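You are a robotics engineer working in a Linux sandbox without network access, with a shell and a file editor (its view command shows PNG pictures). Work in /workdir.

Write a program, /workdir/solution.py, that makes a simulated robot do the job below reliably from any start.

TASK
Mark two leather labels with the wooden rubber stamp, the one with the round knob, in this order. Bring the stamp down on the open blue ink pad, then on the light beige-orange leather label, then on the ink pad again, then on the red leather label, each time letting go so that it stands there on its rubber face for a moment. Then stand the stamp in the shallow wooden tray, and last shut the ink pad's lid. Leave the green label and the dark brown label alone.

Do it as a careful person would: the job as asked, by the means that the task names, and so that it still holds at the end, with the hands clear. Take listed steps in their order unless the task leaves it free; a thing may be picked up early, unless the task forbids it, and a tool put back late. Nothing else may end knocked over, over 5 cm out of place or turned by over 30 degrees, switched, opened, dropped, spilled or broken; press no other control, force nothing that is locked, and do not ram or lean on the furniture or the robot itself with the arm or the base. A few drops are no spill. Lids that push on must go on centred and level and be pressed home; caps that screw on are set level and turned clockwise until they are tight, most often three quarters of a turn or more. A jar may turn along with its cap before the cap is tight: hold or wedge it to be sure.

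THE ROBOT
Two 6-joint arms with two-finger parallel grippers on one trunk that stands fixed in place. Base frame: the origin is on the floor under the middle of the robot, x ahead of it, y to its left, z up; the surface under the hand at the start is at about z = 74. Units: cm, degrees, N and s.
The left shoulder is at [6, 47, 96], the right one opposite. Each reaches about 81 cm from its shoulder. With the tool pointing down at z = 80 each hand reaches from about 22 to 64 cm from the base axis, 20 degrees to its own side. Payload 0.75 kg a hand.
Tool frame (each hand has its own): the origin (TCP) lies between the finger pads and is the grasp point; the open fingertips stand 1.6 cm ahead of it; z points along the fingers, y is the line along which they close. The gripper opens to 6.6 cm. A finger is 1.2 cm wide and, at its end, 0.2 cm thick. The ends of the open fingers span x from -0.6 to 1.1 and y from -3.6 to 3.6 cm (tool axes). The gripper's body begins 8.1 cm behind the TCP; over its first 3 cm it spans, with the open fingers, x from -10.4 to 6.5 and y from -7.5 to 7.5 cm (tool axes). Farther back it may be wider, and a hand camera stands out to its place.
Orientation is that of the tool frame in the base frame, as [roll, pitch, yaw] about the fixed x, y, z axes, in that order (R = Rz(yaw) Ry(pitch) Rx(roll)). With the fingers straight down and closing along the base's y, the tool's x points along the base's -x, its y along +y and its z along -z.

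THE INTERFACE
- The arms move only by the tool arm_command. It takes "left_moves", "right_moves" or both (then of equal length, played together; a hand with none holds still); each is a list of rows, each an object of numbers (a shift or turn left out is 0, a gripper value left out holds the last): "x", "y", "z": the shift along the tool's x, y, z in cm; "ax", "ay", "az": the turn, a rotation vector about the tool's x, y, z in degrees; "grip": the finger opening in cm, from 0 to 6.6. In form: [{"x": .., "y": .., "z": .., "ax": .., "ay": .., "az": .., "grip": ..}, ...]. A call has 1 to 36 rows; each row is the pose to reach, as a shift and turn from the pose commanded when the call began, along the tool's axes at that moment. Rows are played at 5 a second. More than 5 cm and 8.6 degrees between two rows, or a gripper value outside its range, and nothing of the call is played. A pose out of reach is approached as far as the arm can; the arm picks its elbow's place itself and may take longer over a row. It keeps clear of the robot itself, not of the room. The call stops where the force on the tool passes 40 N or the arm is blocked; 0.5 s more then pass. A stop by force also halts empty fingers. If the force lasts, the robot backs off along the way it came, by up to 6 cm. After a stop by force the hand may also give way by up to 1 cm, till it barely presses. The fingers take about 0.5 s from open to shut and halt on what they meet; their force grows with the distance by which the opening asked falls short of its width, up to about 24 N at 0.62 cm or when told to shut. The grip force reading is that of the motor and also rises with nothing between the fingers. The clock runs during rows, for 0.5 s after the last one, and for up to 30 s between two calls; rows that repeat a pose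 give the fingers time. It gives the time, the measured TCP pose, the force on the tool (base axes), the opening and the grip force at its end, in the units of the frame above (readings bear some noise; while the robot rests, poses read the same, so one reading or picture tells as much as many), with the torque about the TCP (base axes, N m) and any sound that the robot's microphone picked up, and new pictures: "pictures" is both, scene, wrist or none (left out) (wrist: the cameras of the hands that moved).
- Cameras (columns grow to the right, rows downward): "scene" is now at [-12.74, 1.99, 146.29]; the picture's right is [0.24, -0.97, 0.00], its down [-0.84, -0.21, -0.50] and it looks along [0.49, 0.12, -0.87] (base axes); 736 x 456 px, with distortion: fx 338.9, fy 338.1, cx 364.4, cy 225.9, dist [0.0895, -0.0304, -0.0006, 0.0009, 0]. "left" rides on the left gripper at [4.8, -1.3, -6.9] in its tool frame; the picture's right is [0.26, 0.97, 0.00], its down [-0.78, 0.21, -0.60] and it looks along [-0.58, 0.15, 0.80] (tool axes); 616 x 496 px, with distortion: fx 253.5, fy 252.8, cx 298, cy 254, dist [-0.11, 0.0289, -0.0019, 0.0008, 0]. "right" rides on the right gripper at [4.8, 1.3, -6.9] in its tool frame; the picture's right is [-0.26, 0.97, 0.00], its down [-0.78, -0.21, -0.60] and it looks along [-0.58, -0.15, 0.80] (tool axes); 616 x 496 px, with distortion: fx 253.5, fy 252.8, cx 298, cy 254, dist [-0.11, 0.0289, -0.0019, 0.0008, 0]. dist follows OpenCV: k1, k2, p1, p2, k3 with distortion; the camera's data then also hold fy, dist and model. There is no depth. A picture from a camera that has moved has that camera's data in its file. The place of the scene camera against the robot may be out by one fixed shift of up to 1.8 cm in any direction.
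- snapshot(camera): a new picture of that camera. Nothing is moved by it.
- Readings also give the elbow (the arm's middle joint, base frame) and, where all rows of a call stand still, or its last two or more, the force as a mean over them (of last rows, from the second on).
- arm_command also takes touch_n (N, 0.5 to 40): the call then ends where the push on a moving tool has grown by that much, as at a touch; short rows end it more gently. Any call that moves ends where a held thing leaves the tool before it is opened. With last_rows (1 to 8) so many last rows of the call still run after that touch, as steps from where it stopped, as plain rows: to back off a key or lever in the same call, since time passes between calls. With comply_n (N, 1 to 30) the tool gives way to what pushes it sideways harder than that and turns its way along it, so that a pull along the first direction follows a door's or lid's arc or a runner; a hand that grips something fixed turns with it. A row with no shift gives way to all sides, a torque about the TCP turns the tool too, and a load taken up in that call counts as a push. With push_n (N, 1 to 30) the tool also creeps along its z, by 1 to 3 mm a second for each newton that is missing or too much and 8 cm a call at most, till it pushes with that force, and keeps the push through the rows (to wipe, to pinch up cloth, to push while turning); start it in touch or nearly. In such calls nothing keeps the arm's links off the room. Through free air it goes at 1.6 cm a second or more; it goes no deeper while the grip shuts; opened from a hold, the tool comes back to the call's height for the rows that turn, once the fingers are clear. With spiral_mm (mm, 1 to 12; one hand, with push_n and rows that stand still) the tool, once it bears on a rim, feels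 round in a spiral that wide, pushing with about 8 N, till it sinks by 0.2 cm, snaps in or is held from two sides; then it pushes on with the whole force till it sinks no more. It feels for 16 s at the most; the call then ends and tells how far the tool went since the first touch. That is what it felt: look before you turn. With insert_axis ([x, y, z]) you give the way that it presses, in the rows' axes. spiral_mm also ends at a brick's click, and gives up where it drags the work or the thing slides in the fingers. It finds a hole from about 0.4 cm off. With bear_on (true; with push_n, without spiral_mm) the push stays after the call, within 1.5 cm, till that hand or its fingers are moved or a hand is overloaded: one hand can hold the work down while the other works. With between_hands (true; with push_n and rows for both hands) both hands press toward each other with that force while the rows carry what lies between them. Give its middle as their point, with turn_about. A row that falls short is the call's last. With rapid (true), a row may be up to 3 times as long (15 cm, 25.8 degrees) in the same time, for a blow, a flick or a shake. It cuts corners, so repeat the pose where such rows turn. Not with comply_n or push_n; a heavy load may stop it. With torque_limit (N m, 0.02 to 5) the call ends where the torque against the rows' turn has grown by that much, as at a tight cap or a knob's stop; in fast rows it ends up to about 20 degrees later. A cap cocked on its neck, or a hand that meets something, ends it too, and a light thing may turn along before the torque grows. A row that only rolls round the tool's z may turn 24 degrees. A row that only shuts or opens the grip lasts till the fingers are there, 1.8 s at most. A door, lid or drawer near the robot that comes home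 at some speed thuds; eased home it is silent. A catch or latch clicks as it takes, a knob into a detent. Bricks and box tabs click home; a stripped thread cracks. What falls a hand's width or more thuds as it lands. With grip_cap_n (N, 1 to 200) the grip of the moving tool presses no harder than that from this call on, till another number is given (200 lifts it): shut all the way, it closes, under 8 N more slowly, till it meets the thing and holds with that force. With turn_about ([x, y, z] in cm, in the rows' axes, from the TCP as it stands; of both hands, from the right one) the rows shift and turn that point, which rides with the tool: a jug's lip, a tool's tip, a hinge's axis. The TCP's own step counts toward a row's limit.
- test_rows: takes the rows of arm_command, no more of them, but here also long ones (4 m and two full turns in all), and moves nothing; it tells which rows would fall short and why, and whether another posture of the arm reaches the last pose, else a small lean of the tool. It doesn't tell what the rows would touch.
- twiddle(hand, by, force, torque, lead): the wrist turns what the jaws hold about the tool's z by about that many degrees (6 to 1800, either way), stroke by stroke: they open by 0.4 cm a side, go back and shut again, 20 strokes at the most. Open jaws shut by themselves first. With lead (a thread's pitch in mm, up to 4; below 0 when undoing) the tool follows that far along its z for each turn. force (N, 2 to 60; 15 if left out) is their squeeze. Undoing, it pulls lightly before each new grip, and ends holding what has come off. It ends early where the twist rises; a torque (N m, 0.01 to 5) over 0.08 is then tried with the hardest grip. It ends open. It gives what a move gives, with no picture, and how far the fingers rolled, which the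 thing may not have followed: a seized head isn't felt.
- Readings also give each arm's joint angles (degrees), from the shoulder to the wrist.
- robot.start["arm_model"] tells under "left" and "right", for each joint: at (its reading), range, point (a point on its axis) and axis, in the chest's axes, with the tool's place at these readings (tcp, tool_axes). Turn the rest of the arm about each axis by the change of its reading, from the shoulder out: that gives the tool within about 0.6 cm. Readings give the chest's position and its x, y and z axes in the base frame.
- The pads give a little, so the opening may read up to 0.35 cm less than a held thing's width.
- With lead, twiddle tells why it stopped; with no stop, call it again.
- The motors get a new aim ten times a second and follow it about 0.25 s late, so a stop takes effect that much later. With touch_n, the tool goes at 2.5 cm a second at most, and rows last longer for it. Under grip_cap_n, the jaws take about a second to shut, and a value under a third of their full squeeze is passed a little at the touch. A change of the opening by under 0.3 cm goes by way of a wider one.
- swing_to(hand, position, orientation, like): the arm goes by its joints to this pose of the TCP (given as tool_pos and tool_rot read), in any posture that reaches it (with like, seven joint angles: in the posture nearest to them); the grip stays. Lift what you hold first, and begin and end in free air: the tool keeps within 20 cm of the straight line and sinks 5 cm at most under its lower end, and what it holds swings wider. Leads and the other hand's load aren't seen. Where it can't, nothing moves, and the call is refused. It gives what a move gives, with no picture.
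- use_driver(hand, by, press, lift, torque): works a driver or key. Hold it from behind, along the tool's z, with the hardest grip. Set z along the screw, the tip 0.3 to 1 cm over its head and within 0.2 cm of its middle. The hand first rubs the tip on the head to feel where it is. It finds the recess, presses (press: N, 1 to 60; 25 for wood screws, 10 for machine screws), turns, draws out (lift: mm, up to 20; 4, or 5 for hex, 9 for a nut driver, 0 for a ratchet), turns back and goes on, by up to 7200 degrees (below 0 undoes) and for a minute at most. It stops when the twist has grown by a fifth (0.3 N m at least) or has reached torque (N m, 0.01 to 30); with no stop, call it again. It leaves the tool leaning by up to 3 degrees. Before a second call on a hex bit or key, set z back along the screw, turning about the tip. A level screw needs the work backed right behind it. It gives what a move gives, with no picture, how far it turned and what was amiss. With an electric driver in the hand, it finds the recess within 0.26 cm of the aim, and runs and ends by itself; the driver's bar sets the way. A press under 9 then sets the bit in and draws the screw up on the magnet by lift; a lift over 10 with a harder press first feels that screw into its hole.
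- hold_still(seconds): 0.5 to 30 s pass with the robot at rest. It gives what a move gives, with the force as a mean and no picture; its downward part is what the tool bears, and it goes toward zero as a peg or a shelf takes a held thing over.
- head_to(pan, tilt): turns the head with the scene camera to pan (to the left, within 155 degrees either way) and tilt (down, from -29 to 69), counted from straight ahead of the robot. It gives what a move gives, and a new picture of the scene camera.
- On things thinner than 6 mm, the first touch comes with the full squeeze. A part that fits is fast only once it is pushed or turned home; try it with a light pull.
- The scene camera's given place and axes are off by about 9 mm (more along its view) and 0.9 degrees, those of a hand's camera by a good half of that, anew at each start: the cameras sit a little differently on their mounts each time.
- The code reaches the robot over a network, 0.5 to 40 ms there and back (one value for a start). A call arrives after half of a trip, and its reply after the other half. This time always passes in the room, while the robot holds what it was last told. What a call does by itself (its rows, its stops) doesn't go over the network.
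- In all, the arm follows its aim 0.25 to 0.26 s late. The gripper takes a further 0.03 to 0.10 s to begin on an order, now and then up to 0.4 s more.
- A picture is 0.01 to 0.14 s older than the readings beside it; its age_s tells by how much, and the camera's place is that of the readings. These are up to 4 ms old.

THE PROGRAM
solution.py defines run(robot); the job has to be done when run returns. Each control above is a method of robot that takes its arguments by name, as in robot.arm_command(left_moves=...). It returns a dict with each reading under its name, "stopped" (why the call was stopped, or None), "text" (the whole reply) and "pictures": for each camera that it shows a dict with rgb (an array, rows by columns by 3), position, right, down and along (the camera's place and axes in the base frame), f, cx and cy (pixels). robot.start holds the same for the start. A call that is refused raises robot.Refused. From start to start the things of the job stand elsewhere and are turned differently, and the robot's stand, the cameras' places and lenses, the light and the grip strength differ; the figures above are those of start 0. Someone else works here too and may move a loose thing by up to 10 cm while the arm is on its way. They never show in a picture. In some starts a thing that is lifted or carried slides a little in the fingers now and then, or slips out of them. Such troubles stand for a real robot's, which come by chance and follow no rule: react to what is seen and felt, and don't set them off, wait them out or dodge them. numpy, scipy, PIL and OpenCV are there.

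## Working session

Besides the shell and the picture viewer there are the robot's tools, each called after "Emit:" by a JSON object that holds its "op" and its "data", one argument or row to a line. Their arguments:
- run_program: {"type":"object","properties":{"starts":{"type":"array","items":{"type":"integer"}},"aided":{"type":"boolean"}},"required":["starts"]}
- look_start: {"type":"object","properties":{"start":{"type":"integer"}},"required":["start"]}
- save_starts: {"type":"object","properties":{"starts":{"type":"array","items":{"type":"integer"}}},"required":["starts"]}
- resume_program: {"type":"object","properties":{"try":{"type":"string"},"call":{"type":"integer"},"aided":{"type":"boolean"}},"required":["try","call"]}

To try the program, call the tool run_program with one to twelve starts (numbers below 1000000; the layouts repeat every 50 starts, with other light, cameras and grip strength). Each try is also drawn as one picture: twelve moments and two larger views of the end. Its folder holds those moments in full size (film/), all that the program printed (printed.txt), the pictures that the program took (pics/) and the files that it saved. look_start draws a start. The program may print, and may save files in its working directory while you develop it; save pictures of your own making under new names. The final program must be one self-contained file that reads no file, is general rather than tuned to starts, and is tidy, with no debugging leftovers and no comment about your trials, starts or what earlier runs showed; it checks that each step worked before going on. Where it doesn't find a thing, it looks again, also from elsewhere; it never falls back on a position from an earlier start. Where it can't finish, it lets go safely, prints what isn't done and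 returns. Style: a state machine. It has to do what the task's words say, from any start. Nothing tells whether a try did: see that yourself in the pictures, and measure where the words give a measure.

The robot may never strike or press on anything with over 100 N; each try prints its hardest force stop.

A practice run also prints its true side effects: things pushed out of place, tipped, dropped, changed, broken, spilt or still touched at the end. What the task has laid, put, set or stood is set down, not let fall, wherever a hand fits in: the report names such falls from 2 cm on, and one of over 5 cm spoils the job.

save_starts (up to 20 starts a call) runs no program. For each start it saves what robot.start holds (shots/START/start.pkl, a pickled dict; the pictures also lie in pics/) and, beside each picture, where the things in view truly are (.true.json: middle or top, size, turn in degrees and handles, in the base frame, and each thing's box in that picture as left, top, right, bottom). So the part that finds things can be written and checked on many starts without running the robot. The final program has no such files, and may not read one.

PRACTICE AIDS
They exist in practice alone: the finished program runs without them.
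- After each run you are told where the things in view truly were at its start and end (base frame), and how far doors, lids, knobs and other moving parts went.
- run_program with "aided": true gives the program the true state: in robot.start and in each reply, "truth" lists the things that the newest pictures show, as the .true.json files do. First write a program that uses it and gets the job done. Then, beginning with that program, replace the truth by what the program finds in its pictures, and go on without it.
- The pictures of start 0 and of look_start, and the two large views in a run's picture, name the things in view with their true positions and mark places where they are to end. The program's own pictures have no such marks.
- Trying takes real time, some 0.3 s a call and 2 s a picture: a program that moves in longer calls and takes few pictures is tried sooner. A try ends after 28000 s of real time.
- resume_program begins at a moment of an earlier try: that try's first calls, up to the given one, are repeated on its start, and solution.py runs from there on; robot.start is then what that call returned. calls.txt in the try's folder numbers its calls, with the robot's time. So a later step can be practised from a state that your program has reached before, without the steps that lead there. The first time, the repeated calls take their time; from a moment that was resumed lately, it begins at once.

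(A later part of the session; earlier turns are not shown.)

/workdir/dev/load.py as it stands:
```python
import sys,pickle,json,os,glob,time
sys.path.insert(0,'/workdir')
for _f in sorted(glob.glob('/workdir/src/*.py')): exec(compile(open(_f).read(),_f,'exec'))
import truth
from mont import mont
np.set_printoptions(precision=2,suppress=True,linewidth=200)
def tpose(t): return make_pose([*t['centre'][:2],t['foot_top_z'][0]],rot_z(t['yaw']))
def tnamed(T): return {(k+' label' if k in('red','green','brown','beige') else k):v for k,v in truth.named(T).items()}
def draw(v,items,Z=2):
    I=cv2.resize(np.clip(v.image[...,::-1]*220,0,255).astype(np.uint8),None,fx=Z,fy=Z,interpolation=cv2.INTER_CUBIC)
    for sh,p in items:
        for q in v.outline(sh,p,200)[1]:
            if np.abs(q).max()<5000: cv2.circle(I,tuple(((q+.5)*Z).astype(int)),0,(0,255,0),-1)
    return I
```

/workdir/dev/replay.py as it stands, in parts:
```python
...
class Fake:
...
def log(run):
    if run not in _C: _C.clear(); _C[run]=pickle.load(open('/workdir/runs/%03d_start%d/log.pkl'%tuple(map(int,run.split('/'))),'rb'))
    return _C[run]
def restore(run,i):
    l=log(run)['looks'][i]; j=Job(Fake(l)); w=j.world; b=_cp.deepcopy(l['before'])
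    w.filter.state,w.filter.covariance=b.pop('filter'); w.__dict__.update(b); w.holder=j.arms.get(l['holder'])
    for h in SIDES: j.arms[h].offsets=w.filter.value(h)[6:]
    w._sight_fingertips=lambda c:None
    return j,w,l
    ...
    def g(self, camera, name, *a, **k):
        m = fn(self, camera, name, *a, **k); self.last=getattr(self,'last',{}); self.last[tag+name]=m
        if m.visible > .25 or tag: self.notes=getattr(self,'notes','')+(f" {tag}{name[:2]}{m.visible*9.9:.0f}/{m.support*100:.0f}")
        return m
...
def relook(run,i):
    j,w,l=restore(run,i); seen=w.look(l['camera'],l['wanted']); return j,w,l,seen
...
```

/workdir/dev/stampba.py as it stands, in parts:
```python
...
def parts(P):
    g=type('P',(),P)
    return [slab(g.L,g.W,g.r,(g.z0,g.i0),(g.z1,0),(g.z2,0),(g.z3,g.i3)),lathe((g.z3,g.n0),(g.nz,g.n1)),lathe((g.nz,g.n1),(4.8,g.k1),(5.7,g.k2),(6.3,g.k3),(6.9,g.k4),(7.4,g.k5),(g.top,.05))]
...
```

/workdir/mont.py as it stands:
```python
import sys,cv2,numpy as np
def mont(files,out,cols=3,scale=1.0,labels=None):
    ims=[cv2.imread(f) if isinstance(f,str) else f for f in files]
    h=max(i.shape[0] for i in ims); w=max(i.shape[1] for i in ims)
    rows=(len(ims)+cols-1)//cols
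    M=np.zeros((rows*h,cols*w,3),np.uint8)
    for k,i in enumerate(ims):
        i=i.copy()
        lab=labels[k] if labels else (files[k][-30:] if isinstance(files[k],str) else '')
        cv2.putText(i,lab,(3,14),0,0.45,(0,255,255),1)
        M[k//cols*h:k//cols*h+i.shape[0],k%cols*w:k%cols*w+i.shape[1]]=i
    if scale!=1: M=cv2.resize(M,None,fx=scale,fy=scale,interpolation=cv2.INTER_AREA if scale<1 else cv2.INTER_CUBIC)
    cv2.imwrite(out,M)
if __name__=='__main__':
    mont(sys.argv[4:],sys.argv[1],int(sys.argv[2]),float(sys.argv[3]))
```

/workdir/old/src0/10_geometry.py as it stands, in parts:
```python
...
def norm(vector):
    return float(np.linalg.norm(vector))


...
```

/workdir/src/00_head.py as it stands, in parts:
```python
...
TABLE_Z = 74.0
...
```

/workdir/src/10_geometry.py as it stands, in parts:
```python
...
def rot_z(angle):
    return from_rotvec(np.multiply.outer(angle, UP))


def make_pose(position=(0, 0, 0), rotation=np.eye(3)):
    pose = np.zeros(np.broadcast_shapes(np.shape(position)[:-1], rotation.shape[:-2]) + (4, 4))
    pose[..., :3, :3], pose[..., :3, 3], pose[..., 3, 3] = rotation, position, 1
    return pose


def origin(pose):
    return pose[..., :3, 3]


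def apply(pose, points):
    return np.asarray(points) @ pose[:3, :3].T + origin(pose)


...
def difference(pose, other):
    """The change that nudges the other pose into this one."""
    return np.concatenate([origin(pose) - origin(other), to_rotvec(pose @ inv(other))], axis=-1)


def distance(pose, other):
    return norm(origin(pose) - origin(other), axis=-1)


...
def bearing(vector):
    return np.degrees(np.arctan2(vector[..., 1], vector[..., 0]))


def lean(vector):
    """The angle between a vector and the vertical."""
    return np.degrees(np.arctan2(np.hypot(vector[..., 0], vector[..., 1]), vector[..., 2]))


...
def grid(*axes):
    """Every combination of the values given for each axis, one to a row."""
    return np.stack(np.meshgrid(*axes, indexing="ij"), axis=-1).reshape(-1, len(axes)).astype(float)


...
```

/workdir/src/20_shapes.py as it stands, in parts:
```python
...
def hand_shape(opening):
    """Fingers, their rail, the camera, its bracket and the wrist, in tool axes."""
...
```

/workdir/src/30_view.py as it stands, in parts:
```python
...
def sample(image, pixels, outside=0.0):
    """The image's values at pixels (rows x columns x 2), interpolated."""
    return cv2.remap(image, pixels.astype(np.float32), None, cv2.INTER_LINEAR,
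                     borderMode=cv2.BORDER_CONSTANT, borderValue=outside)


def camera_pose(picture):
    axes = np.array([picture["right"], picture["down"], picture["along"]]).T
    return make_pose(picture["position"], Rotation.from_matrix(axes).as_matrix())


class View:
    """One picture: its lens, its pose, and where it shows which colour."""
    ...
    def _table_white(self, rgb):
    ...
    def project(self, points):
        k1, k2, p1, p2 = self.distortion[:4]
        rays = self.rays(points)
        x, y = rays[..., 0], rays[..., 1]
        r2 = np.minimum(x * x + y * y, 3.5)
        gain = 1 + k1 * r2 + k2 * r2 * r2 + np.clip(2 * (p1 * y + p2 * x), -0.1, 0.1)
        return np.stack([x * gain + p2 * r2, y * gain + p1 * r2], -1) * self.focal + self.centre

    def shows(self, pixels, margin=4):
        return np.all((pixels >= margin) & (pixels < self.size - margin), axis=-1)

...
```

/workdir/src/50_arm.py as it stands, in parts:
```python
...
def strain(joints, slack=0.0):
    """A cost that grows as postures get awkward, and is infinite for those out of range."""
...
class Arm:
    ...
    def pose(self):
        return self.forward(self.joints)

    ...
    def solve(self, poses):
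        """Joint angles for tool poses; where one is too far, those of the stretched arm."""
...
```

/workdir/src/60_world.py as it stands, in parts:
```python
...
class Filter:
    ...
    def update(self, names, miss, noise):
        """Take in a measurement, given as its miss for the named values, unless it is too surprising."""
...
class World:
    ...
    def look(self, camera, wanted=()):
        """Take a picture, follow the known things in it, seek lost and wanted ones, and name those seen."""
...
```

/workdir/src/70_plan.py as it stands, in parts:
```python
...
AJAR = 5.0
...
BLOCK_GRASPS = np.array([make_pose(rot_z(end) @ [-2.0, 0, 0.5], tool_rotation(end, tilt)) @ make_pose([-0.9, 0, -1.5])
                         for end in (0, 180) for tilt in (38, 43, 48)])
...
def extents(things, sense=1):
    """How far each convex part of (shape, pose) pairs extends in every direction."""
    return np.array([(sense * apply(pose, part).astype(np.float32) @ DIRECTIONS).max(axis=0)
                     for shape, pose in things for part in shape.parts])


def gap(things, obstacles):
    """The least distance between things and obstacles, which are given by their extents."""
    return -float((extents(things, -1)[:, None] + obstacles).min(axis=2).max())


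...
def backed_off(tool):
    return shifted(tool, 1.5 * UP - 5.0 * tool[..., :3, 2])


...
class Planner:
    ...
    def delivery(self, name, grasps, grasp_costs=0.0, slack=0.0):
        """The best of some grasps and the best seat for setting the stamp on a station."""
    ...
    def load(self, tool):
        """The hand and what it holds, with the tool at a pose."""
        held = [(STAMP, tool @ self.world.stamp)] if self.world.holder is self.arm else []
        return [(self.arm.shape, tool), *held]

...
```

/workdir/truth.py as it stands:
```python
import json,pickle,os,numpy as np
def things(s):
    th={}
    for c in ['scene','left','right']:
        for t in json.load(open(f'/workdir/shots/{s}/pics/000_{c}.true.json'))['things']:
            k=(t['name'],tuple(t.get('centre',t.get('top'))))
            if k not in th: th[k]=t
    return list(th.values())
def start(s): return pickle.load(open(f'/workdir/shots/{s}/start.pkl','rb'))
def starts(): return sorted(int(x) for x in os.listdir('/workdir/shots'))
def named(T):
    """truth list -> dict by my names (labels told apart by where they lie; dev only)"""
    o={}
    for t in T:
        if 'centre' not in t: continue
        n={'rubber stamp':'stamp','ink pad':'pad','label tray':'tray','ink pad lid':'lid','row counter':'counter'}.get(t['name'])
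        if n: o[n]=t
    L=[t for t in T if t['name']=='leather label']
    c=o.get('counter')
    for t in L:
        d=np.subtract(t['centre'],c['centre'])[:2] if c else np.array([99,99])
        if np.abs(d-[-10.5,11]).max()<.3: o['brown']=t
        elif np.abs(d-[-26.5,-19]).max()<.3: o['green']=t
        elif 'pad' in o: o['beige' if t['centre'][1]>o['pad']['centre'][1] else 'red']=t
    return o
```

Emit:
{"op": "run_program", "data": {
  "starts": [810001,810014],
  "aided": true
}}

```text
start 810001: the program ran to its end; ended at 196 s after 156 calls; force stops 0; side effects: none; picture: runs/036_start810001/film.png
truly, at the start (base frame, cm): rubber stamp middle [26.7, -18.3, 77.9], turned 19.0 degrees; ink pad middle [35.3, -0.8, 74.6], turned 40.0 degrees; leather label middle [42.2, 12.1, 74.2], turned -93.0 degrees; leather label middle [33.8, -15.9, 74.2], turned -75.0 degrees; label tray top [29.6, 18.7, 74.5], turned 16.0 degrees; ink pad lid middle [31.6, 3.6, 78.7], turned to 115.0 degrees (shut 0.0, open 115.0); care card middle [50.1, -10.0, 74.0], turned -103.0 degrees; label tray middle [29.6, 18.7, 74.7], turned 16.0 degrees; leather label middle [24.6, -2.0, 74.2], turned -90.0 degrees; row counter clear key middle [49.2, 15.3, 76.0], slid to -0.0 (shut 0.0, open 0.2); row counter plus key middle [49.2, 18.3, 76.0], slid to -0.0 (shut 0.0, open 0.2); granny square middle [60.0, -28.0, 74.3], its own corners [[52.1, -25.0, 74.3], [57.0, -35.9, 74.3], [67.9, -31.1, 74.3], [63.0, -20.1, 74.3]], 100% lying open; leather label middle [40.6, 28.0, 74.2], turned -90.0 degrees; row counter middle [51.1, 17.0, 74.9], turned -90.0 degrees; mobile phone middle [53.1, 4.5, 74.4], turned -73.0 degrees; bead bowl middle [58.0, -44.0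, 76.6], turned -90.0 degrees
truly, at the end (base frame, cm): rubber stamp middle [29.7, 18.7, 78.4], turned 137.0 degrees; ink pad middle [35.3, -0.8, 74.6], turned 40.0 degrees; leather label middle [42.2, 12.1, 74.2], turned -93.0 degrees; leather label middle [33.8, -15.9, 74.2], turned -75.0 degrees; label tray top [29.6, 18.7, 74.5], turned 16.0 degrees; ink pad lid middle [35.5, -1.0, 75.5], turned to -0.0 degrees (shut 0.0, open 115.0); stitch chart middle [38.5, 58.2, 74.0], its own corners [[30.5, 65.5, 74.0], [30.6, 50.9, 74.0], [46.4, 51.0, 74.0], [46.3, 65.6, 74.0]], 100% lying open; leather label middle [40.6, 28.0, 74.2], turned -90.0 degrees; crochet hook middle [39.5, 67.7, 75.4], turned -8.0 degrees; bead bowl middle [58.0, -44.0, 76.6], turned -90.0 degrees; yarn ball middle [39.5, 72.0, 78.8], turned -90.0 degrees; pale yarn ball middle [59.0, 37.8, 78.0], turned -90.0 degrees; mottled yarn ball middle [61.4, 46.6, 78.3], turned -90.0 degrees; stoneware plate middle [39.7, 72.1, 75.3], turned -90.0 degrees; label tray middle [29.6, 18.7, 74.7], turned 16.0 degrees; yarn scale tare button middle [53.8, -66.4, 75.9], slid to -0.0 (shut 0.0, open 0.2)
truly, parts that move: ink pad lid turns from 0 (shut) to 115 (open) degrees: 115 at the start, -0 to 115 on the way, -0 at the end; row counter clear key slides from 0 (shut) to 2 (open) mm: -0 at the start, -0 to -0 on the way, -0 at the end; row counter plus key slides from 0 (shut) to 2 (open) mm: -0 at the start, -0 to -0 on the way, -0 at the end; yarn scale tare button slides from 0 (shut) to 2 (open) mm: -0 at the start, -0 to -0 on the way, -0 at the end
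The stamp stood on the pad.
The stamp stood on the beige label.
The stamp stood on the pad.
The stamp stood on the red label.
The stamp stood in the tray.
The ink pad's lid is shut.
The job is done.
looks 46 calls 156 real 275

start 810014: the program ran to its end; ended at 235 s after 188 calls; force stops 0; side effects: none; picture: runs/036_start810014/film.png
truly, at the start (base frame, cm): rubber stamp middle [43.7, -4.1, 77.9], turned 4.0 degrees; ink pad middle [41.4, 9.4, 74.6], turned -180.0 degrees; leather label middle [46.2, 27.8, 74.2], turned -138.0 degrees; leather label middle [53.9, -4.8, 74.2], turned -168.0 degrees; label tray top [29.7, 32.3, 74.5], turned 139.0 degrees; ink pad lid middle [41.5, 3.7, 78.7], turned to 115.0 degrees (shut 0.0, open 115.0); leather label middle [31.0, 14.3, 74.2], turned -90.0 degrees; label tray middle [29.7, 32.3, 74.7], turned 139.0 degrees; row counter clear key middle [55.6, 31.6, 76.0], slid to -0.0 (shut 0.0, open 0.2); row counter plus key middle [55.6, 34.6, 76.0], slid to -0.0 (shut 0.0, open 0.2); mobile phone middle [59.5, 20.8, 74.4], turned -73.0 degrees; row counter middle [57.5, 33.3, 74.9], turned -90.0 degrees; care card middle [56.5, 6.3, 74.0], turned -103.0 degrees; leather label middle [47.0, 44.3, 74.2], turned -90.0 degrees; granny square middle [60.0, -18.0, 74.3], its own corners [[52.1, -15.0, 74.3], [57.0, -25.9, 74.3], [67.9, -21.1, 74.3], [63.0, -10.1, 74.3]], 100% lying open; pale yarn ball middle [59.0, 47.8, 78.0], turned -90.0 degrees
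truly, at the end (base frame, cm): rubber stamp middle [29.3, 32.3, 78.4], turned 130.0 degrees; ink pad middle [41.4, 9.4, 74.6], turned -180.0 degrees; leather label middle [46.2, 27.8, 74.2], turned -138.0 degrees; leather label middle [53.9, -4.8, 74.2], turned -168.0 degrees; label tray top [29.7, 32.3, 74.5], turned 139.0 degrees; ink pad lid middle [41.4, 9.6, 75.5], turned to -0.0 degrees (shut 0.0, open 115.0); leather label middle [47.0, 44.3, 74.2], turned -90.0 degrees; label tray middle [29.7, 32.3, 74.7], turned 139.0 degrees; yarn scale tare button middle [53.8, -56.4, 75.9], slid to -0.0 (shut 0.0, open 0.2); pale yarn ball middle [59.0, 47.8, 78.0], turned -90.0 degrees; stitch chart middle [38.5, 68.2, 74.0], its own corners [[30.5, 75.5, 74.0], [30.6, 60.9, 74.0], [46.4, 61.0, 74.0], [46.3, 75.6, 74.0]], 100% lying open; row counter plus key middle [55.6, 34.6, 76.0], slid to -0.0 (shut 0.0, open 0.2); row counter clear key middle [55.6, 31.6, 76.0], slid to -0.0 (shut 0.0, open 0.2); bead bowl middle [58.0, -34.0, 76.6], turned -90.0 degrees; mottled yarn ball middle [61.4, 56.6, 78.3], turned -90.0 degrees; row counter middle [57.5, 33.3, 74.9], turned -90.0 degrees
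truly, parts that move: ink pad lid turns from 0 (shut) to 115 (open) degrees: 115 at the start, -0 to 115 on the way, -0 at the end; row counter clear key slides from 0 (shut) to 2 (open) mm: -0 at the start, -0 to -0 on the way, -0 at the end; row counter plus key slides from 0 (shut) to 2 (open) mm: -0 at the start, -0 to -0 on the way, -0 at the end; yarn scale tare button slides from 0 (shut) to 2 (open) mm: -0 at the start, -0 to -0 on the way, -0 at the end
The stamp stood on the pad.
The stamp stood on the beige label.
The stamp stood on the pad.
The stamp stood on the red label.
The stamp stood in the tray.
The ink pad's lid is shut.
The job is done.
looks 54 calls 188 real 335
```

```bash
cd /workdir && export OMP_NUM_THREADS=1 OPENBLAS_NUM_THREADS=1; grep -A2 "CHECK_TRAY" runs/0{24,25,26,27,28,33,36}_*/trace.txt | grep "scene" | sed 's/.*start\([0-9]*\).*scene/\1/; s/err.*//' | awk '{printf "%s", $1; for(i=2;i<=NF;i++) if ($i ~ /st/) printf " %s",$i; printf "; "}'; echo; cat > /tmp/r.py <<'EOF'
exec(open('/workdir/dev/replay.py').read())
L=log('36/810001')['looks']; i=max(k for k,l in enumerate(L) if l['camera']=='scene')
rgb=cv2.imread('/workdir/runs/035_start810001/pics/179_scene.png')[...,::-1]
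T=[]
for yaw in (125,135,145,155):
    j,w,l=restore('36/810001',i); l['picture']['rgb']=cv2.imencode('.png',rgb)[1]
    w.stamp=make_pose(origin(w.stamp),rot_z(yaw))
    seen=w.look('scene',{'stamp'}); s=inv(w.pose('tray'))@w.pose('stamp')
    print(yaw,w.notes,seen,origin(s),lean(s[:3,2]))
EOF
python /tmp/r.py; awk '{printf "%s:%s ", $1, substr($4,1,4)}' runs/035_start810014/calls.txt | cut -c900-1500; ls runs/035_start810014/pics/*.png | xargs -n1 basename | sed -n '36,52p' | tr '\n' ' '; grep -n "st[0-9]" runs/036_start810014/trace.txt | sed -n '30,40p' | cut -c1-130
```

```text
5257 st10/77 S:st10/66; 5261 st10/52 S:st10/57; 5262 st10/76 S:st10/75; 5263 st10/58 S:st10/70; 5264 st10/86; 5265 st10/69 S:st8/66; 5266 st10/65 S:st10/68; 5267 st10/52 S:st10/72; 5268 st10/61 S:st10/60; 5269 st10/67 S:st10/62; 5271 st10/73 S:st10/51; 5272 st10/52 S:st10/55; 71023 st10/51 S:st10/64; 71024 st10/60 S:st9/56; 71025 st10/80; 71026 st10/55 S:st10/50; 71027 st10/81; 71028 st10/74 S:st10/81; 71029 st10/72 S:st10/72; 71030 st10/65 S:st10/68; 71031 st10/69 S:st10/70; 71032 st10/81; 71033 st10/61 S:st10/59; 71034 st10/69 S:st10/58; 300002 st10/68 S:st10/67; 300010 st10/51 S:st10/56; 300035 st10/80; 300037 st10/64 S:st9/63; 5257 st10/80; 5267 st10/72 S:st10/77; 71023 st10/54 S:st9/60; 71027 st10/80; 202 st10/61 S:st10/71; 205 st10/58 S:st10/63; 210 st10/61 S:st10/54; 300010 st10/68 S:st10/59; 400036 st10/66 S:st10/56; 400037 st10/60 S:st10/73; 5263 st10/51 S:st10/72; 71027 st10/77 S:st10/79; 202 st10/69 S:st10/63; 500004 st10/63 S:st10/66; 500012 st10/65 S:st9/65; 500034 st10/78 S:st8/62; 71023 st10/49 S:st10/70; 71027 st10/78; 143 st6/80 S:st8/67; 43 st7/68 S:st8/63; 93 st7/75 S:st8/70; 810001 st10/45 S:st8/77; 810014 st10/64 S:st10/70; 
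125  pa10/88 tr8/90 re10/100 gr10/100 br10/98 be10/100 ro10/58 st10/56 S:st10/78 ro10/58 {'tray', 'green label', 'red label', 'beige label', 'brown label', 'pad'} [0.18 0.07 0.39] 0.0
135  pa10/88 tr8/90 re10/100 gr10/100 br10/98 be10/100 ro10/58 st10/52 S:st10/79 ro10/58 {'tray', 'green label', 'red label', 'beige label', 'brown label', 'pad', 'stamp'} [-4.58 -3.45  0.46] 0.06499037286967209
145  pa10/88 tr8/90 re10/100 gr10/100 br10/98 be10/100 ro10/58 st10/47 S:st10/79 ro10/58 {'tray', 'green label', 'red label', 'beige label', 'brown label', 'pad', 'stamp'} [-4.6  -3.42  0.46] 0.056715009481815105
155  pa10/88 tr8/90 re10/100 gr10/100 br10/98 be10/100 ro10/58 st10/57 S:st10/78 ro10/58 {'tray', 'green label', 'red label', 'beige label', 'brown label', 'pad'} [0.18 0.07 0.39] 0.0
 113:arm_ 114:arm_ 115:hold 116:snap 117:snap 118:arm_ 119:snap 120:arm_ 121:arm_ 122:arm_ 123:snap 124:hold 125:arm_ 126:arm_ 127:snap 128:arm_ 129:snap 130:arm_ 131:arm_ 132:arm_ 133:snap 134:arm_ 135:arm_ 136:arm_ 137:snap 138:arm_ 139:arm_ 140:arm_ 141:snap 142:arm_ 143:snap 144:arm_ 145:snap 146:arm_ 147:snap 148:arm_ 149:arm_ 150:arm_ 151:arm_ 152:arm_ 153:arm_ 154:snap 155:arm_ 156:arm_ 157:snap 158:arm_ 159:arm_ 160:arm_ 161:arm_ 162:snap 163:arm_ 164:arm_ 165:arm_ 166:arm_ 167:arm_ 168:snap 169:arm_ 170:arm_ 171:hold 172:snap 173:arm_ 174:arm_ 175:snap 176:arm_ 177:arm_ 178:snap 179:ar
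123_right.png 132_right.png 136_right.png 137_scene.png 139_right.png 144_right.png 148_right.png 150_right.png 155_right.png 159_right.png 164_right.png 166_left.png 169_left.png 171_left.png 179_left.png 182_left.png 188_left.png 111:  look 32 c110 right pa4/97 re3/82 br4/0 be10/99 pa3/100 st10/97 re3/82 br4/0 err [-0.9  0.2  0.2  0.7  2.4 -5.4] knob [0.6  0
116:  look 33 c112 right st10/100 err [-0.9  0.2  0.2  0.7  2.4 -5.4] knob [0.48 0.08 5.83] lean 0.1 z 74.26 | true [54.0, -4.7, 7
119:  look 34 c114 right st10/100 err [-0.9  0.2  0.2  0.7  2.4 -5.4] knob [-0.05  0.02  0.02] lean 0.2 z 74.29 | true [54.0, -4.7
121:  look 35 c118 right re3/95 st8/92 re3/95 err [-0.9  0.2  0.2  0.7  2.4 -5.4] knob [ 0.02  0.01 -0.02] lean 0.3 z 77.70 | true
124:  look 36 c122 right pa6/94 gr8/100 br10/78 st7/98 err [-0.9  0.2  0.1  0.5  2.5 -5.3] knob [-0.02  0.14  0.04] lean 0.5 z 76.
126:  look 37 c124 left pa4/95 re4/100 pa4/95 st8/98 re4/100 err [-0.3 -0.2  0.2  0.2  0.7 -1.3] knob [-3.51 -0.22  5.34] lean 1.7
128:  look 38 c126 left re10/95 st7/96 err [-0.3 -0.2  0.2  0.2  0.6 -1.3] knob [-4.9   0.15 -0.63] lean 0.9 z 76.60 | true [32.5,
131:  look 39 c133 left re10/97 st8/98 err [-0.3 -0.2  0.2  0.2  0.7 -1.4] knob [-4.9   0.1  -0.67] lean 1.3 z 76.65 | true [32.5,
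139:  look 40 c143 left pa5/85 pa5/85 st10/98 err [-0.4 -0.2  0.3  0.3  0.4 -1.5] knob [-3.83  0.56  5.26] lean 0.0 z 73.93 | true
143:  look 41 c145 left pa7/93 re6/100 gr10/100 st10/100 err [-0.4 -0.2  0.4  0.2  0.5 -1.5] knob [-0.43  0.15  5.94] lean 0.2 z 7
148:  look 42 c149 left pa6/95 re5/95 gr7/100 pa6/95 st9/100 re5/94 err [-0.4 -0.2  0.4  0.2  0.5 -1.5] knob [-0.2   0.06 -0.25] l
```

```bash
cd /workdir && grep -h "look [03] c[0-9]* scene" runs/0{22,24,25,26,27,28,33,36}_*/trace.txt | grep -o "\(S:\)\?st[0-9]*/[0-9]*" | sort | uniq -c | awk '{printf "%s×%s ",$2,$1}'; echo; echo fault runs; grep -h "scene" runs/030_*/trace.txt | grep -v "look [03] " | grep -o "S:st[0-9]*/[0-9]*.*" | sed 's/ .*true/ true/' | cut -c1-90 | head -30; python -c "
from mont import mont
f=['runs/035_start810014/pics/%s_right.png'%n for n in (139,144,148,150,155,159)]
mont(f,'view/a.png',3,0.7,[x.split('/')[-1] for x in f])
"; grep -v "move\|lower\|look" runs/036_start810014/trace.txt | sed -n '/step 4/,$p' | cut -c1-110
```

```text
S:st10/100×49 S:st10/79×2 S:st10/80×1 S:st10/95×1 S:st10/96×1 S:st10/97×2 S:st10/98×2 S:st10/99×3 S:st9/100×2 S:st9/99×1 st10/100×51 st10/77×1 st10/79×1 st10/93×1 st10/94×1 st10/96×2 st10/98×1 st10/99×3 st9/100×2 
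fault runs
S:st10/65 true [34.1, 14.9, 78.4] tilt 0 d [ 0.18  0.44 -0.01]
S:st10/58 true [30.3, 33.8, 78.4] tilt 0 d [0.46 0.15 0.01]
S:st10/54 true [28.6, 26.4, 78.4] tilt 0 d [-0.63 -0.11 -0.05]
S:st10/59 true [29.4, 21.5, 78.4] tilt 0 d [ 0.6  -0.26 -0.08]
S:st10/55 true [32.3, 31.1, 78.4] tilt 0 d [ 0.77 -0.26 -0.09]
S:st9/53 true [28.4, 27.5, 78.4] tilt 0 d [ 0.31 -0.23 -0.06]
SURVEY step 4 c110 t123.6 right q [ 37.  52.  62.  17.  39. -29.] w 5.01
APPROACH step 4 c110 t123.6 right q [ 37.  52.  62.  17.  39. -29.] w 5.01
GRASP step 4 c112 t127.7 right q [ 50.  52.  66. -37.  37.  62.] w 5.01
HAND_OVER step 4 c118 t133.1 right q [ 48.  58.  56. -36.  38.  59.] w 2.73
CARRY step 4 c133 t160.6 left q [-65.  49.  97. -17. -15.  13.] w 2.89
HAND_OVER step 4 c133 t160.6 left q [-65.  49.  97. -17. -15.  13.] w 2.89
PUT_ASIDE step 4 c133 t160.6 left q [-65.  49.  97. -17. -15.  13.] w 2.89
SURVEY step 4 c143 t175.0 left q [-44.  38. 115.  71. -35. -33.] w 4.99
APPROACH step 4 c143 t175.0 left q [-44.  38. 115.  71. -35. -33.] w 4.99
GRASP step 4 c145 t180.2 left q [-62.  47.  65.   0.  69.  -8.] w 4.99
CARRY step 4 c157 t190.2 left q [-62.  49.  66.  -0.  66.  -8.] w 2.68
SET_DOWN step 4 c159 t193.4 left q [-38.  14. 120.  -0.  45. -22.] w 2.68
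  on tray True [-0.13 -0.26  0.42] yaw -10 lean 0.9 | TRUE [-0.4  0. ] foot 74.5 yaw -9.0 tilt 0
LET_STAND step 4 c168 t200.2 left q [-33.  19. 126.   0.  35. -18.] w 2.71
  on tray True [-0.2  -0.21  0.14] yaw -5 lean 0.2 | TRUE [-0.4  0. ] foot 74.5 yaw -9.0 tilt 0
SURVEY step 5 c172 t206.3 left q [-33.   8. 122.  -0.  50. -18.] w 5.0
SHUT_LID step 5 c172 t206.3 left q [-33.   8. 122.  -0.  50. -18.] w 5.0
     !! 181 heard: thud
CHECK_LID step 5 c183 t224.8 left q [-49.  38.  71.   7.  63. -43.] w 5.01
CHECK_TRAY step 5 c184 t224.8 left q [-49.  38.  71.   7.  63. -43.] w 5.01
  on tray True [-0.13 -0.22  0.08] yaw -6 lean 0.4 | TRUE [-0.4  0. ] foot 74.5 yaw -9.0 tilt 0
```

View /workdir/view/a.png

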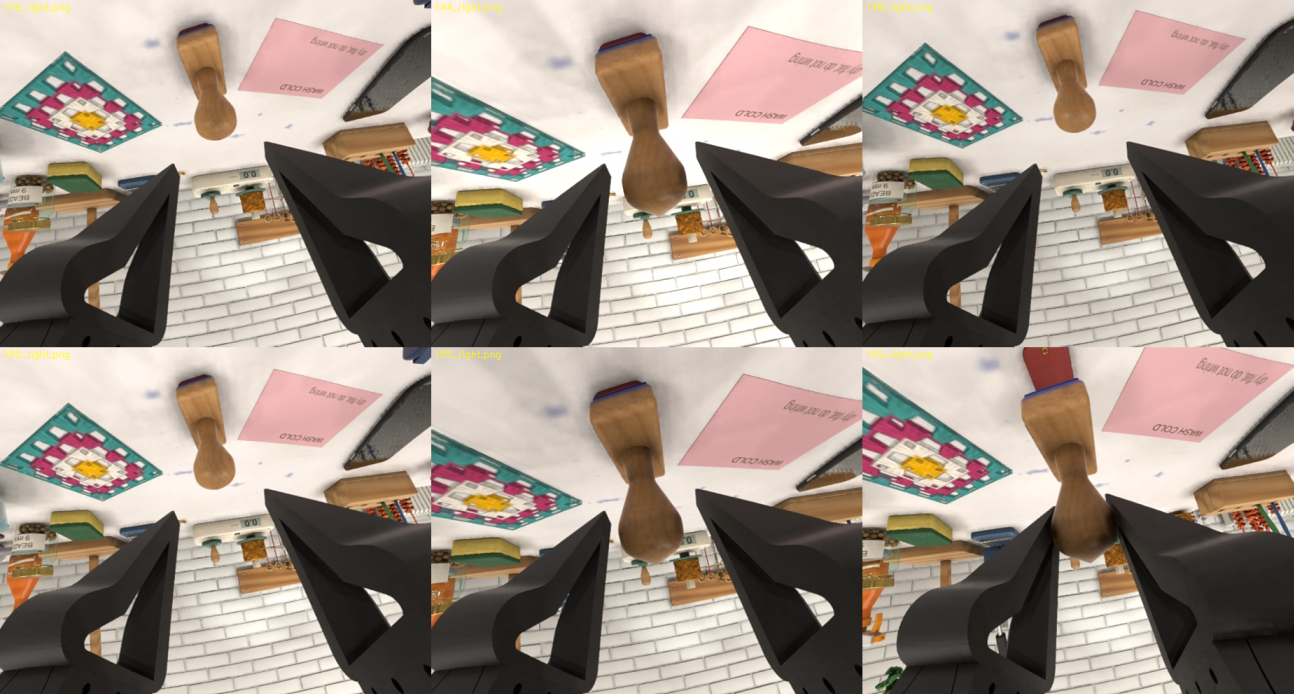

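```bash
cd /workdir && export OMP_NUM_THREADS=1 OPENBLAS_NUM_THREADS=1; grep -c PUT_ASIDE runs/0{22,24,25,26,27,28,33,36}_*/trace.txt | grep -v ":0"; grep -c HAND_OVER runs/0{22,24,25,26,27,28,33,36}_*/trace.txt | grep -v ":0" | tr '\n' ' '; cat > /tmp/r.py <<'EOF'
exec(open('/workdir/dev/replay.py').read())
j,w,l,seen=relook('36/810014',39); j.arm=w.holder; p=j.planner; g=inv(w.stamp)
print('grasp',origin(g),lean(-g[:3,2]),[difference(g,b) for b in BLOCK_GRASPS if distance(g,b)<1])
seats,sc=p.seats('tray'); st=w.pose('tray')@seats
for gg in (g,*BLOCK_GRASPS[:3]):
    tools=st@gg; s=strain(j.arm.solve(tools),7); ok=np.where(np.isfinite(s))[0]; hand=hand_shape(AJAR)
    fl=min(apply(tools[0],part)[:,2].min() for part in hand.parts[2:])-TABLE_Z-1
    gp=[gap([(hand,tools[k]),(hand,backed_off(tools[k]))],p.fixtures) for k in ok]
    print(len(ok),'floor',fl,'gap max',max(gp), p.delivery('tray',gg[None]).cost)
j,w,l=restore('36/810014',34)
l['picture']['rgb']=cv2.imencode('.png',cv2.imread('/workdir/runs/035_start810014/pics/144_right.png')[...,::-1])[1]
l['picture'].update(json.load(open('/workdir/runs/035_start810014/pics/144_right.json')))
b=w.pose('stamp'); print(w.look('right',{'stamp'}),w.notes,difference(w.pose('stamp'),b))
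EOF
python /tmp/r.py; cat runs/035_start810014/pics/{139,144,155}_right.json | cut -c1-170; sed -n 116,135p runs/036_start810014/trace.txt | cut -c1-220
```

```text
runs/024_start5264/trace.txt:1
runs/036_start810014/trace.txt:1
runs/022_start200/trace.txt:1 runs/022_start202/trace.txt:1 runs/022_start205/trace.txt:1 runs/022_start206/trace.txt:1 runs/022_start220/trace.txt:1 runs/024_start5262/trace.txt:1 runs/024_start5264/trace.txt:2 runs/024_start5266/trace.txt:2 runs/024_start5268/trace.txt:1 runs/025_start71027/trace.txt:1 runs/025_start71028/trace.txt:1 runs/025_start71032/trace.txt:1 runs/025_start71033/trace.txt:1 runs/025_start71034/trace.txt:1 runs/026_start300002/trace.txt:1 runs/026_start300035/trace.txt:1 runs/026_start71027/trace.txt:1 runs/027_start202/trace.txt:1 runs/027_start71027/trace.txt:1 runs/028_start202/trace.txt:1 runs/028_start500034/trace.txt:1 runs/028_start71027/trace.txt:1 runs/033_start143/trace.txt:1 runs/033_start43/trace.txt:1 runs/033_start93/trace.txt:1 runs/036_start810014/trace.txt:2 grasp [2.67 0.05 1.94] 49.57785494507788 [array([ 0.46,  0.05, -0.3 , -1.6 , 11.55,  0.93]), array([ 0.31,  0.05, -0.28, -1.55,  6.55,  1.  ]), array([ 0.16,  0.05, -0.24, -1.51,  1.55,  1.06])]
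300 floor 1.7609121388778561 gap max 0.2758140563964844 inf
337 floor 3.643699340878044 gap max 0.8617744445800781 5.410623853764625
327 floor 2.9799586659187867 gap max 0.80206298828125 5.761126504061384
307 floor 2.2931581759728203 gap max 0.6651649475097656 6.271677139593684
set()  st10/43 S:st10/42 [ 0.  0.  0. -0. -0.  0.]
{"position": [42.24, -4.68, 88.94], "right": [0.0119, 0.9692, 0.2462], "down": [0.2654, -0.2403, 0.9337], "along": [0.964, 0.0543, -0.2601], "f": 253.5, "cx": 298.0, "cy"
  look 33 c112 right st10/100 err [-0.9  0.2  0.2  0.7  2.4 -5.4] knob [0.48 0.08 5.83] lean 0.1 z 74.26 | true [54.0, -4.7, 78.2] tilt 0 d [-0.34 -0.19 -0.04]
GRASP step 4 c112 t127.7 right q [ 50.  52.  66. -37.  37.  62.] w 5.01
    move c113 right n6 to [53.6 -5.  80.4] miss [-0.11 -0.08  0.02] 0.4 dq [ 0.  -0.2  0.2  0.2  0.2  0.2] F [-13.3, -14.8, 5.5]
  look 34 c114 right st10/100 err [-0.9  0.2  0.2  0.7  2.4 -5.4] knob [-0.05  0.02  0.02] lean 0.2 z 74.29 | true [54.0, -4.7, 78.2] tilt 0 d [-0.4  -0.23 -0.01]
    move c117 right n4 to [53.8 -4.8 83.8] miss [ 0.17  0.09 -0.1 ] 0.3 dq [-0.   0.4 -0.4 -0.3 -0.2  0.3] F [0.5, 0.0, -9.8]
  look 35 c118 right re3/95 st8/92 re3/95 err [-0.9  0.2  0.2  0.7  2.4 -5.4] knob [ 0.02  0.01 -0.02] lean 0.3 z 77.70 | true [54.1, -4.5, 81.6] tilt 0 d [-0.37 -0.3   0.  ]
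HAND_OVER step 4 c118 t133.1 right q [ 48.  58.  56. -36.  38.  59.] w 2.73
    move c121 right n30 to [32.  -4.3 83. ] miss [-0.02 -0.32 -0.14] 0.8 dq [-0.1 -0.1  0.2 -0.7  0.2 -0.3] F [3.2, 3.1, 5.2]
  look 36 c122 right pa6/94 gr8/100 br10/78 st7/98 err [-0.9  0.2  0.1  0.5  2.5 -5.3] knob [-0.02  0.14  0.04] lean 0.5 z 76.81 | true [32.6, -4.3, 80.8] tilt 1 d [-0.73 -0.08 -0.09]
    move c123 left n22 to [28.8  1.1 83.7] miss [ 0.13  0.16 -0.09] 0.8 dq [ 0.3 -0.1 -0.2 -0.9  1.   0.9] F [-4.3, 11.4, 6.7]
  look 37 c124 left pa4/95 re4/100 pa4/95 st8/98 re4/100 err [-0.3 -0.2  0.2  0.2  0.7 -1.3] knob [-3.51 -0.22  5.34] lean 1.7 z 76.58 | true [32.5, -4.4, 80.6] tilt 1 d [-0.74  0.   -0.12]
    move c125 left n7 to [30.6 -2.3 78.6] miss [-0.04  0.03 -0.11] 0.5 dq [-0.   0.1 -0.1 -0.5  0.4  0.8] F [-5.5, 10.0, 8.2]
  look 38 c126 left re10/95 st7/96 err [-0.3 -0.2  0.2  0.2  0.6 -1.3] knob [-4.9   0.15 -0.63] lean 0.9 z 76.60 | true [32.5, -4.4, 80.5] tilt 1 d [-0.53 -0.19  0.  ]
    move c131 right n7 to [33.6 -7.1 88.5] miss [ 0.01 -0.05  0.41] 0.6 dq [ 0.  -0.6  0.1 -0.3  0.  -0. ] F [6.3, 6.6, -7.0]
    move c132 right n19 to [ 33.  -45.9  98.1] miss [0.04 0.11 0.09] 1.4 dq [-0.6 -0.5  0.3  1.2 -0.6 -1.2] F [13.5, 1.0, 0.5]
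  look 39 c133 left re10/97 st8/98 err [-0.3 -0.2  0.2  0.2  0.7 -1.4] knob [-4.9   0.1  -0.67] lean 1.3 z 76.65 | true [32.5, -4.5, 80.6] tilt 1 d [-0.5  -0.15  0.05]
CARRY step 4 c133 t160.6 left q [-65.  49.  97. -17. -15.  13.] w 2.89
HAND_OVER step 4 c133 t160.6 left q [-65.  49.  97. -17. -15.  13.] w 2.89
PUT_ASIDE step 4 c133 t160.6 left q [-65.  49.  97. -17. -15.  13.] w 2.89
    move c135 left n23 to [29.6  5.6 79. ] miss [-0.37 -0.08  0.07] 1.0 dq [-0.2 -0.2 -0.1  2.  -0.2 -1.8] F [-8.2, 7.3, 7.9]
```

```bash
cd /workdir && export OMP_NUM_THREADS=1 OPENBLAS_NUM_THREADS=1; cat > /tmp/r.py <<'EOF'
exec(open('/workdir/dev/replay.py').read())
j,w,l,seen=relook('36/810014',39); j.arm=w.holder; p=j.planner; g=inv(w.stamp)
seats,sc=p.seats('tray'); st=w.pose('tray')@seats; hand=hand_shape(AJAR)
for gg in (g,BLOCK_GRASPS[5]):
    tools=st@gg; s=strain(j.arm.solve(tools),7)
    gp=np.array([gap([(hand,t),(hand,backed_off(t))],p.fixtures) for t in tools])
    for k in [*np.argsort(-gp+1e3*np.isinf(s))[:3],*np.argsort(-gp)[:1]]:
        M=-(extents([(hand,tools[k]),(hand,backed_off(tools[k]))],-1)[:,None]+p.fixtures).min(axis=2)
        print(origin(seats[k]),bearing(seats[k][:,0]).round(),bearing(tools[k][:,2]).round(),s[k].round(1),[(tuple(map(int,np.unravel_index(f,M.shape))),round(float(M.flat[f]),2)) for f in np.argsort(M,axis=None)[:4]])
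j,w,l=restore('36/810014',34)
l['picture']['rgb']=cv2.imencode('.png',cv2.imread('/workdir/runs/035_start810014/pics/144_right.png')[...,::-1])[1]
print(l['picture']['position'],l['picture']['along']); l['picture'].update(json.load(open('/workdir/runs/035_start810014/pics/144_right.json'))); print(l['picture']['position'],l['picture']['along'])
w.look('right',{'stamp'}); v=w.views['right']; rgb=cv2.imdecode(l['picture']['rgb'],1).astype(np.float32); print(v._table_white(rgb))
v.pose=camera_pose(l['picture']); px=v.project(grid(range(22, 64), range(-40, 50), [TABLE_Z])); px=px[v.shows(px)]; vals=sample(rgb,px[None])[0]; lev=vals.min(1); b=vals[lev>=.75*np.percentile(lev,95)]; print(len(px),len(b),(b.max(1)<252).sum(),v._table_white(rgb))
cv2.imwrite('view/a.png',np.hstack([draw(v,[],1),cv2.cvtColor((v.colours['wood']*255).astype(np.uint8),cv2.COLOR_GRAY2BGR),cv2.cvtColor((v.colours['black']*255).astype(np.uint8),cv2.COLOR_GRAY2BGR)])[:330:,][::2,::2])
EOF
python /tmp/r.py
```

```text
[-2.6   0.    0.45] 90.0 -129.0 7.1 [((1, 5), 0.28), ((0, 5), 0.31), ((1, 8), 0.54), ((1, 4), 0.66)]
[-1.3   0.    0.45] 90.0 -129.0 5.6 [((1, 5), 0.26), ((0, 5), 0.29), ((1, 4), 0.66), ((0, 4), 0.79)]
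[0.   0.   0.45] 90.0 -129.0 4.0 [((1, 5), 0.25), ((0, 5), 0.28), ((1, 4), 0.66), ((0, 4), 0.79)]
[-1.3   0.9   0.45] -15.0 126.0 inf [((1, 4), 0.66), ((1, 5), 0.72), ((0, 7), 0.74), ((0, 4), 0.79)]
[-2.6   0.    0.45] 90.0 -131.0 4.2 [((0, 5), 0.67), ((1, 8), 0.7), ((1, 5), 0.71), ((1, 4), 0.95)]
[-1.3   0.    0.45] 90.0 -131.0 2.7 [((0, 5), 0.65), ((1, 5), 0.7), ((1, 4), 0.95), ((0, 4), 0.95)]
[0.   0.   0.45] 90.0 -131.0 2.5 [((0, 5), 0.64), ((1, 5), 0.69), ((1, 4), 0.95), ((0, 4), 0.95)]
[-1.3   0.9   0.45] -15.0 124.0 inf [((0, 7), 0.85), ((1, 5), 0.86), ((1, 4), 0.95), ((0, 4), 0.95)]
[44.94 -3.82 83.5 ] [ 0.96  0.04 -0.27]
[45.26, -3.84, 83.6] [0.9618, 0.0455, -0.27]
[261.43 242.1  230.91]
500 290 163 [267.32 227.45 219.73]
```

View /workdir/view/a.png

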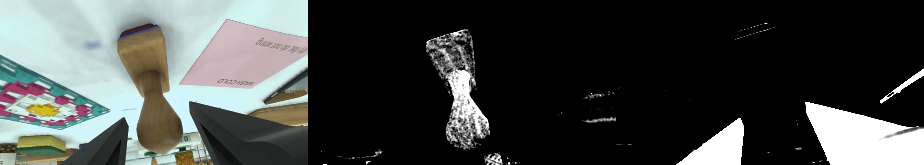

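```bash
cd /workdir && export OMP_NUM_THREADS=1 OPENBLAS_NUM_THREADS=1; cat > dev/t_white.py <<'EOF'
exec(open('/workdir/dev/load.py').read())
View._colour_maps=lambda s:None
def old(self,rgb):
    pixels = self.project(grid(range(22, 64), range(-40, 50), [TABLE_Z])); pixels = pixels[self.shows(pixels)]
    values = sample(rgb, pixels[None])[0] if len(pixels) > 200 else rgb[::4, ::4].reshape(-1, 3)
    level = values.min(axis=1); bright = values[level >= 0.75 * np.percentile(level, 95)]
    unclipped = bright[bright.max(axis=1) < 252]
    return np.median(unclipped if len(unclipped) > 20 else bright, axis=0) + 1
def whole(self,rgb):
    values = rgb[::4, ::4].reshape(-1, 3)
    level = values.min(axis=1); bright = values[level >= 0.75 * np.percentile(level, 95)]
    unclipped = bright[bright.max(axis=1) < 252]
    return np.median(unclipped if len(unclipped) > 20 else bright, axis=0) + 1
R={}
for d in sorted(glob.glob('runs/03[1345]_*')+glob.glob('runs/025_*')):
    for f in sorted(glob.glob(d+'/pics/*.png')):
        pic=json.load(open(f[:-3]+'json')); pic['rgb']=cv2.imread(f)[...,::-1]; v=View(pic); rgb=pic['rgb'].astype(np.float32)
        R.setdefault((d,f.split('_')[-1]),[]).append((f,[np.log(c[[0,2]]/c[1]) for c in (old(v,rgb),whole(v,rgb))]))
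for m in (0,1):
    D=[];M=[]
    for k,L in R.items():
        a=np.array([x[1][m] for x in L]); med=np.median(a,0); M.append(med); D+=[(norm(x-med),l[0]) for x,l in zip(a,L)]
    D.sort(reverse=True); M=np.array(M); print(m,len(D),np.percentile([d[0] for d in D],[50,90,99,99.9]).round(3).tolist(),M.min(0),M.max(0),M.mean(0).round(3).tolist()); print([(round(float(a),3),b[5:]) for a,b in D[:6]])
EOF
python dev/t_white.py
```

```text
0 1982 [0.002, 0.007, 0.019, 0.071] [-0.04 -0.1 ] [0.13 0.01] [0.03099999949336052, -0.04800000041723251]
[(0.106, '035_start810014/pics/144_right.png'), (0.071, '031_start39/pics/192_left.png'), (0.071, '031_start39/pics/185_left.png'), (0.056, '035_start810014/pics/159_right.png'), (0.056, '025_start71034/pics/164_left.png'), (0.053, '034_start45/pics/164_right.png')]
1 1982 [0.004, 0.008, 0.019, 0.032] [-0.04 -0.1 ] [0.13 0.01] [0.03099999949336052, -0.04899999871850014]
[(0.033, '025_start71033/pics/029_right.png'), (0.033, '031_start39/pics/185_left.png'), (0.032, '025_start71023/pics/193_right.png'), (0.031, '035_start810043/pics/123_right.png'), (0.03, '031_start39/pics/192_left.png'), (0.03, '025_start71034/pics/190_left.png')]
```

```bash
cd /workdir && export OMP_NUM_THREADS=1 OPENBLAS_NUM_THREADS=1; cat > /tmp/w.py <<'EOF'
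exec(open('/workdir/dev/load.py').read())
View._colour_maps=lambda s:None
def whole(rgb):
    values = rgb[::4, ::4].reshape(-1, 3)
    level = values.min(axis=1); bright = values[level >= 0.75 * np.percentile(level, 95)]
    unclipped = bright[bright.max(axis=1) < 252]
    cast=np.median(unclipped if len(unclipped) > 20 else bright, axis=0) + 1
    return cast/cast.mean()*(np.median(bright)+1)
R={True:[],False:[]}
for d in sorted(glob.glob('runs/03[145]_*')):
    for f in sorted(glob.glob(d+'/pics/*.png'))[3:]:
        pic=json.load(open(f[:-3]+'json')); pic['rgb']=cv2.imread(f)[...,::-1]; v=View(pic); rgb=pic['rgb'].astype(np.float32)
        r=np.log(whole(rgb)/v._table_white(rgb)); R['scene' in f].append([r[1],r[0]-r[1],r[2]-r[1]])
np.set_printoptions(precision=3)
for k in R: print(k,len(R[k]),np.percentile(R[k],[0,1,10,50,90,99,100],axis=0).T)
EOF
python /tmp/w.py
```

```text
True 135 [[-0.033 -0.027 -0.019 -0.009  0.001  0.01   0.013]
 [-0.012 -0.011 -0.004 -0.001  0.003  0.004  0.004]
 [-0.014 -0.012 -0.006 -0.001  0.002  0.004  0.004]]
False 959 [[-0.28  -0.16  -0.059 -0.012  0.012  0.034  0.061]
 [-0.106 -0.02  -0.005 -0.     0.005  0.014  0.062]
 [-0.087 -0.015 -0.005 -0.     0.004  0.007  0.011]]
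```

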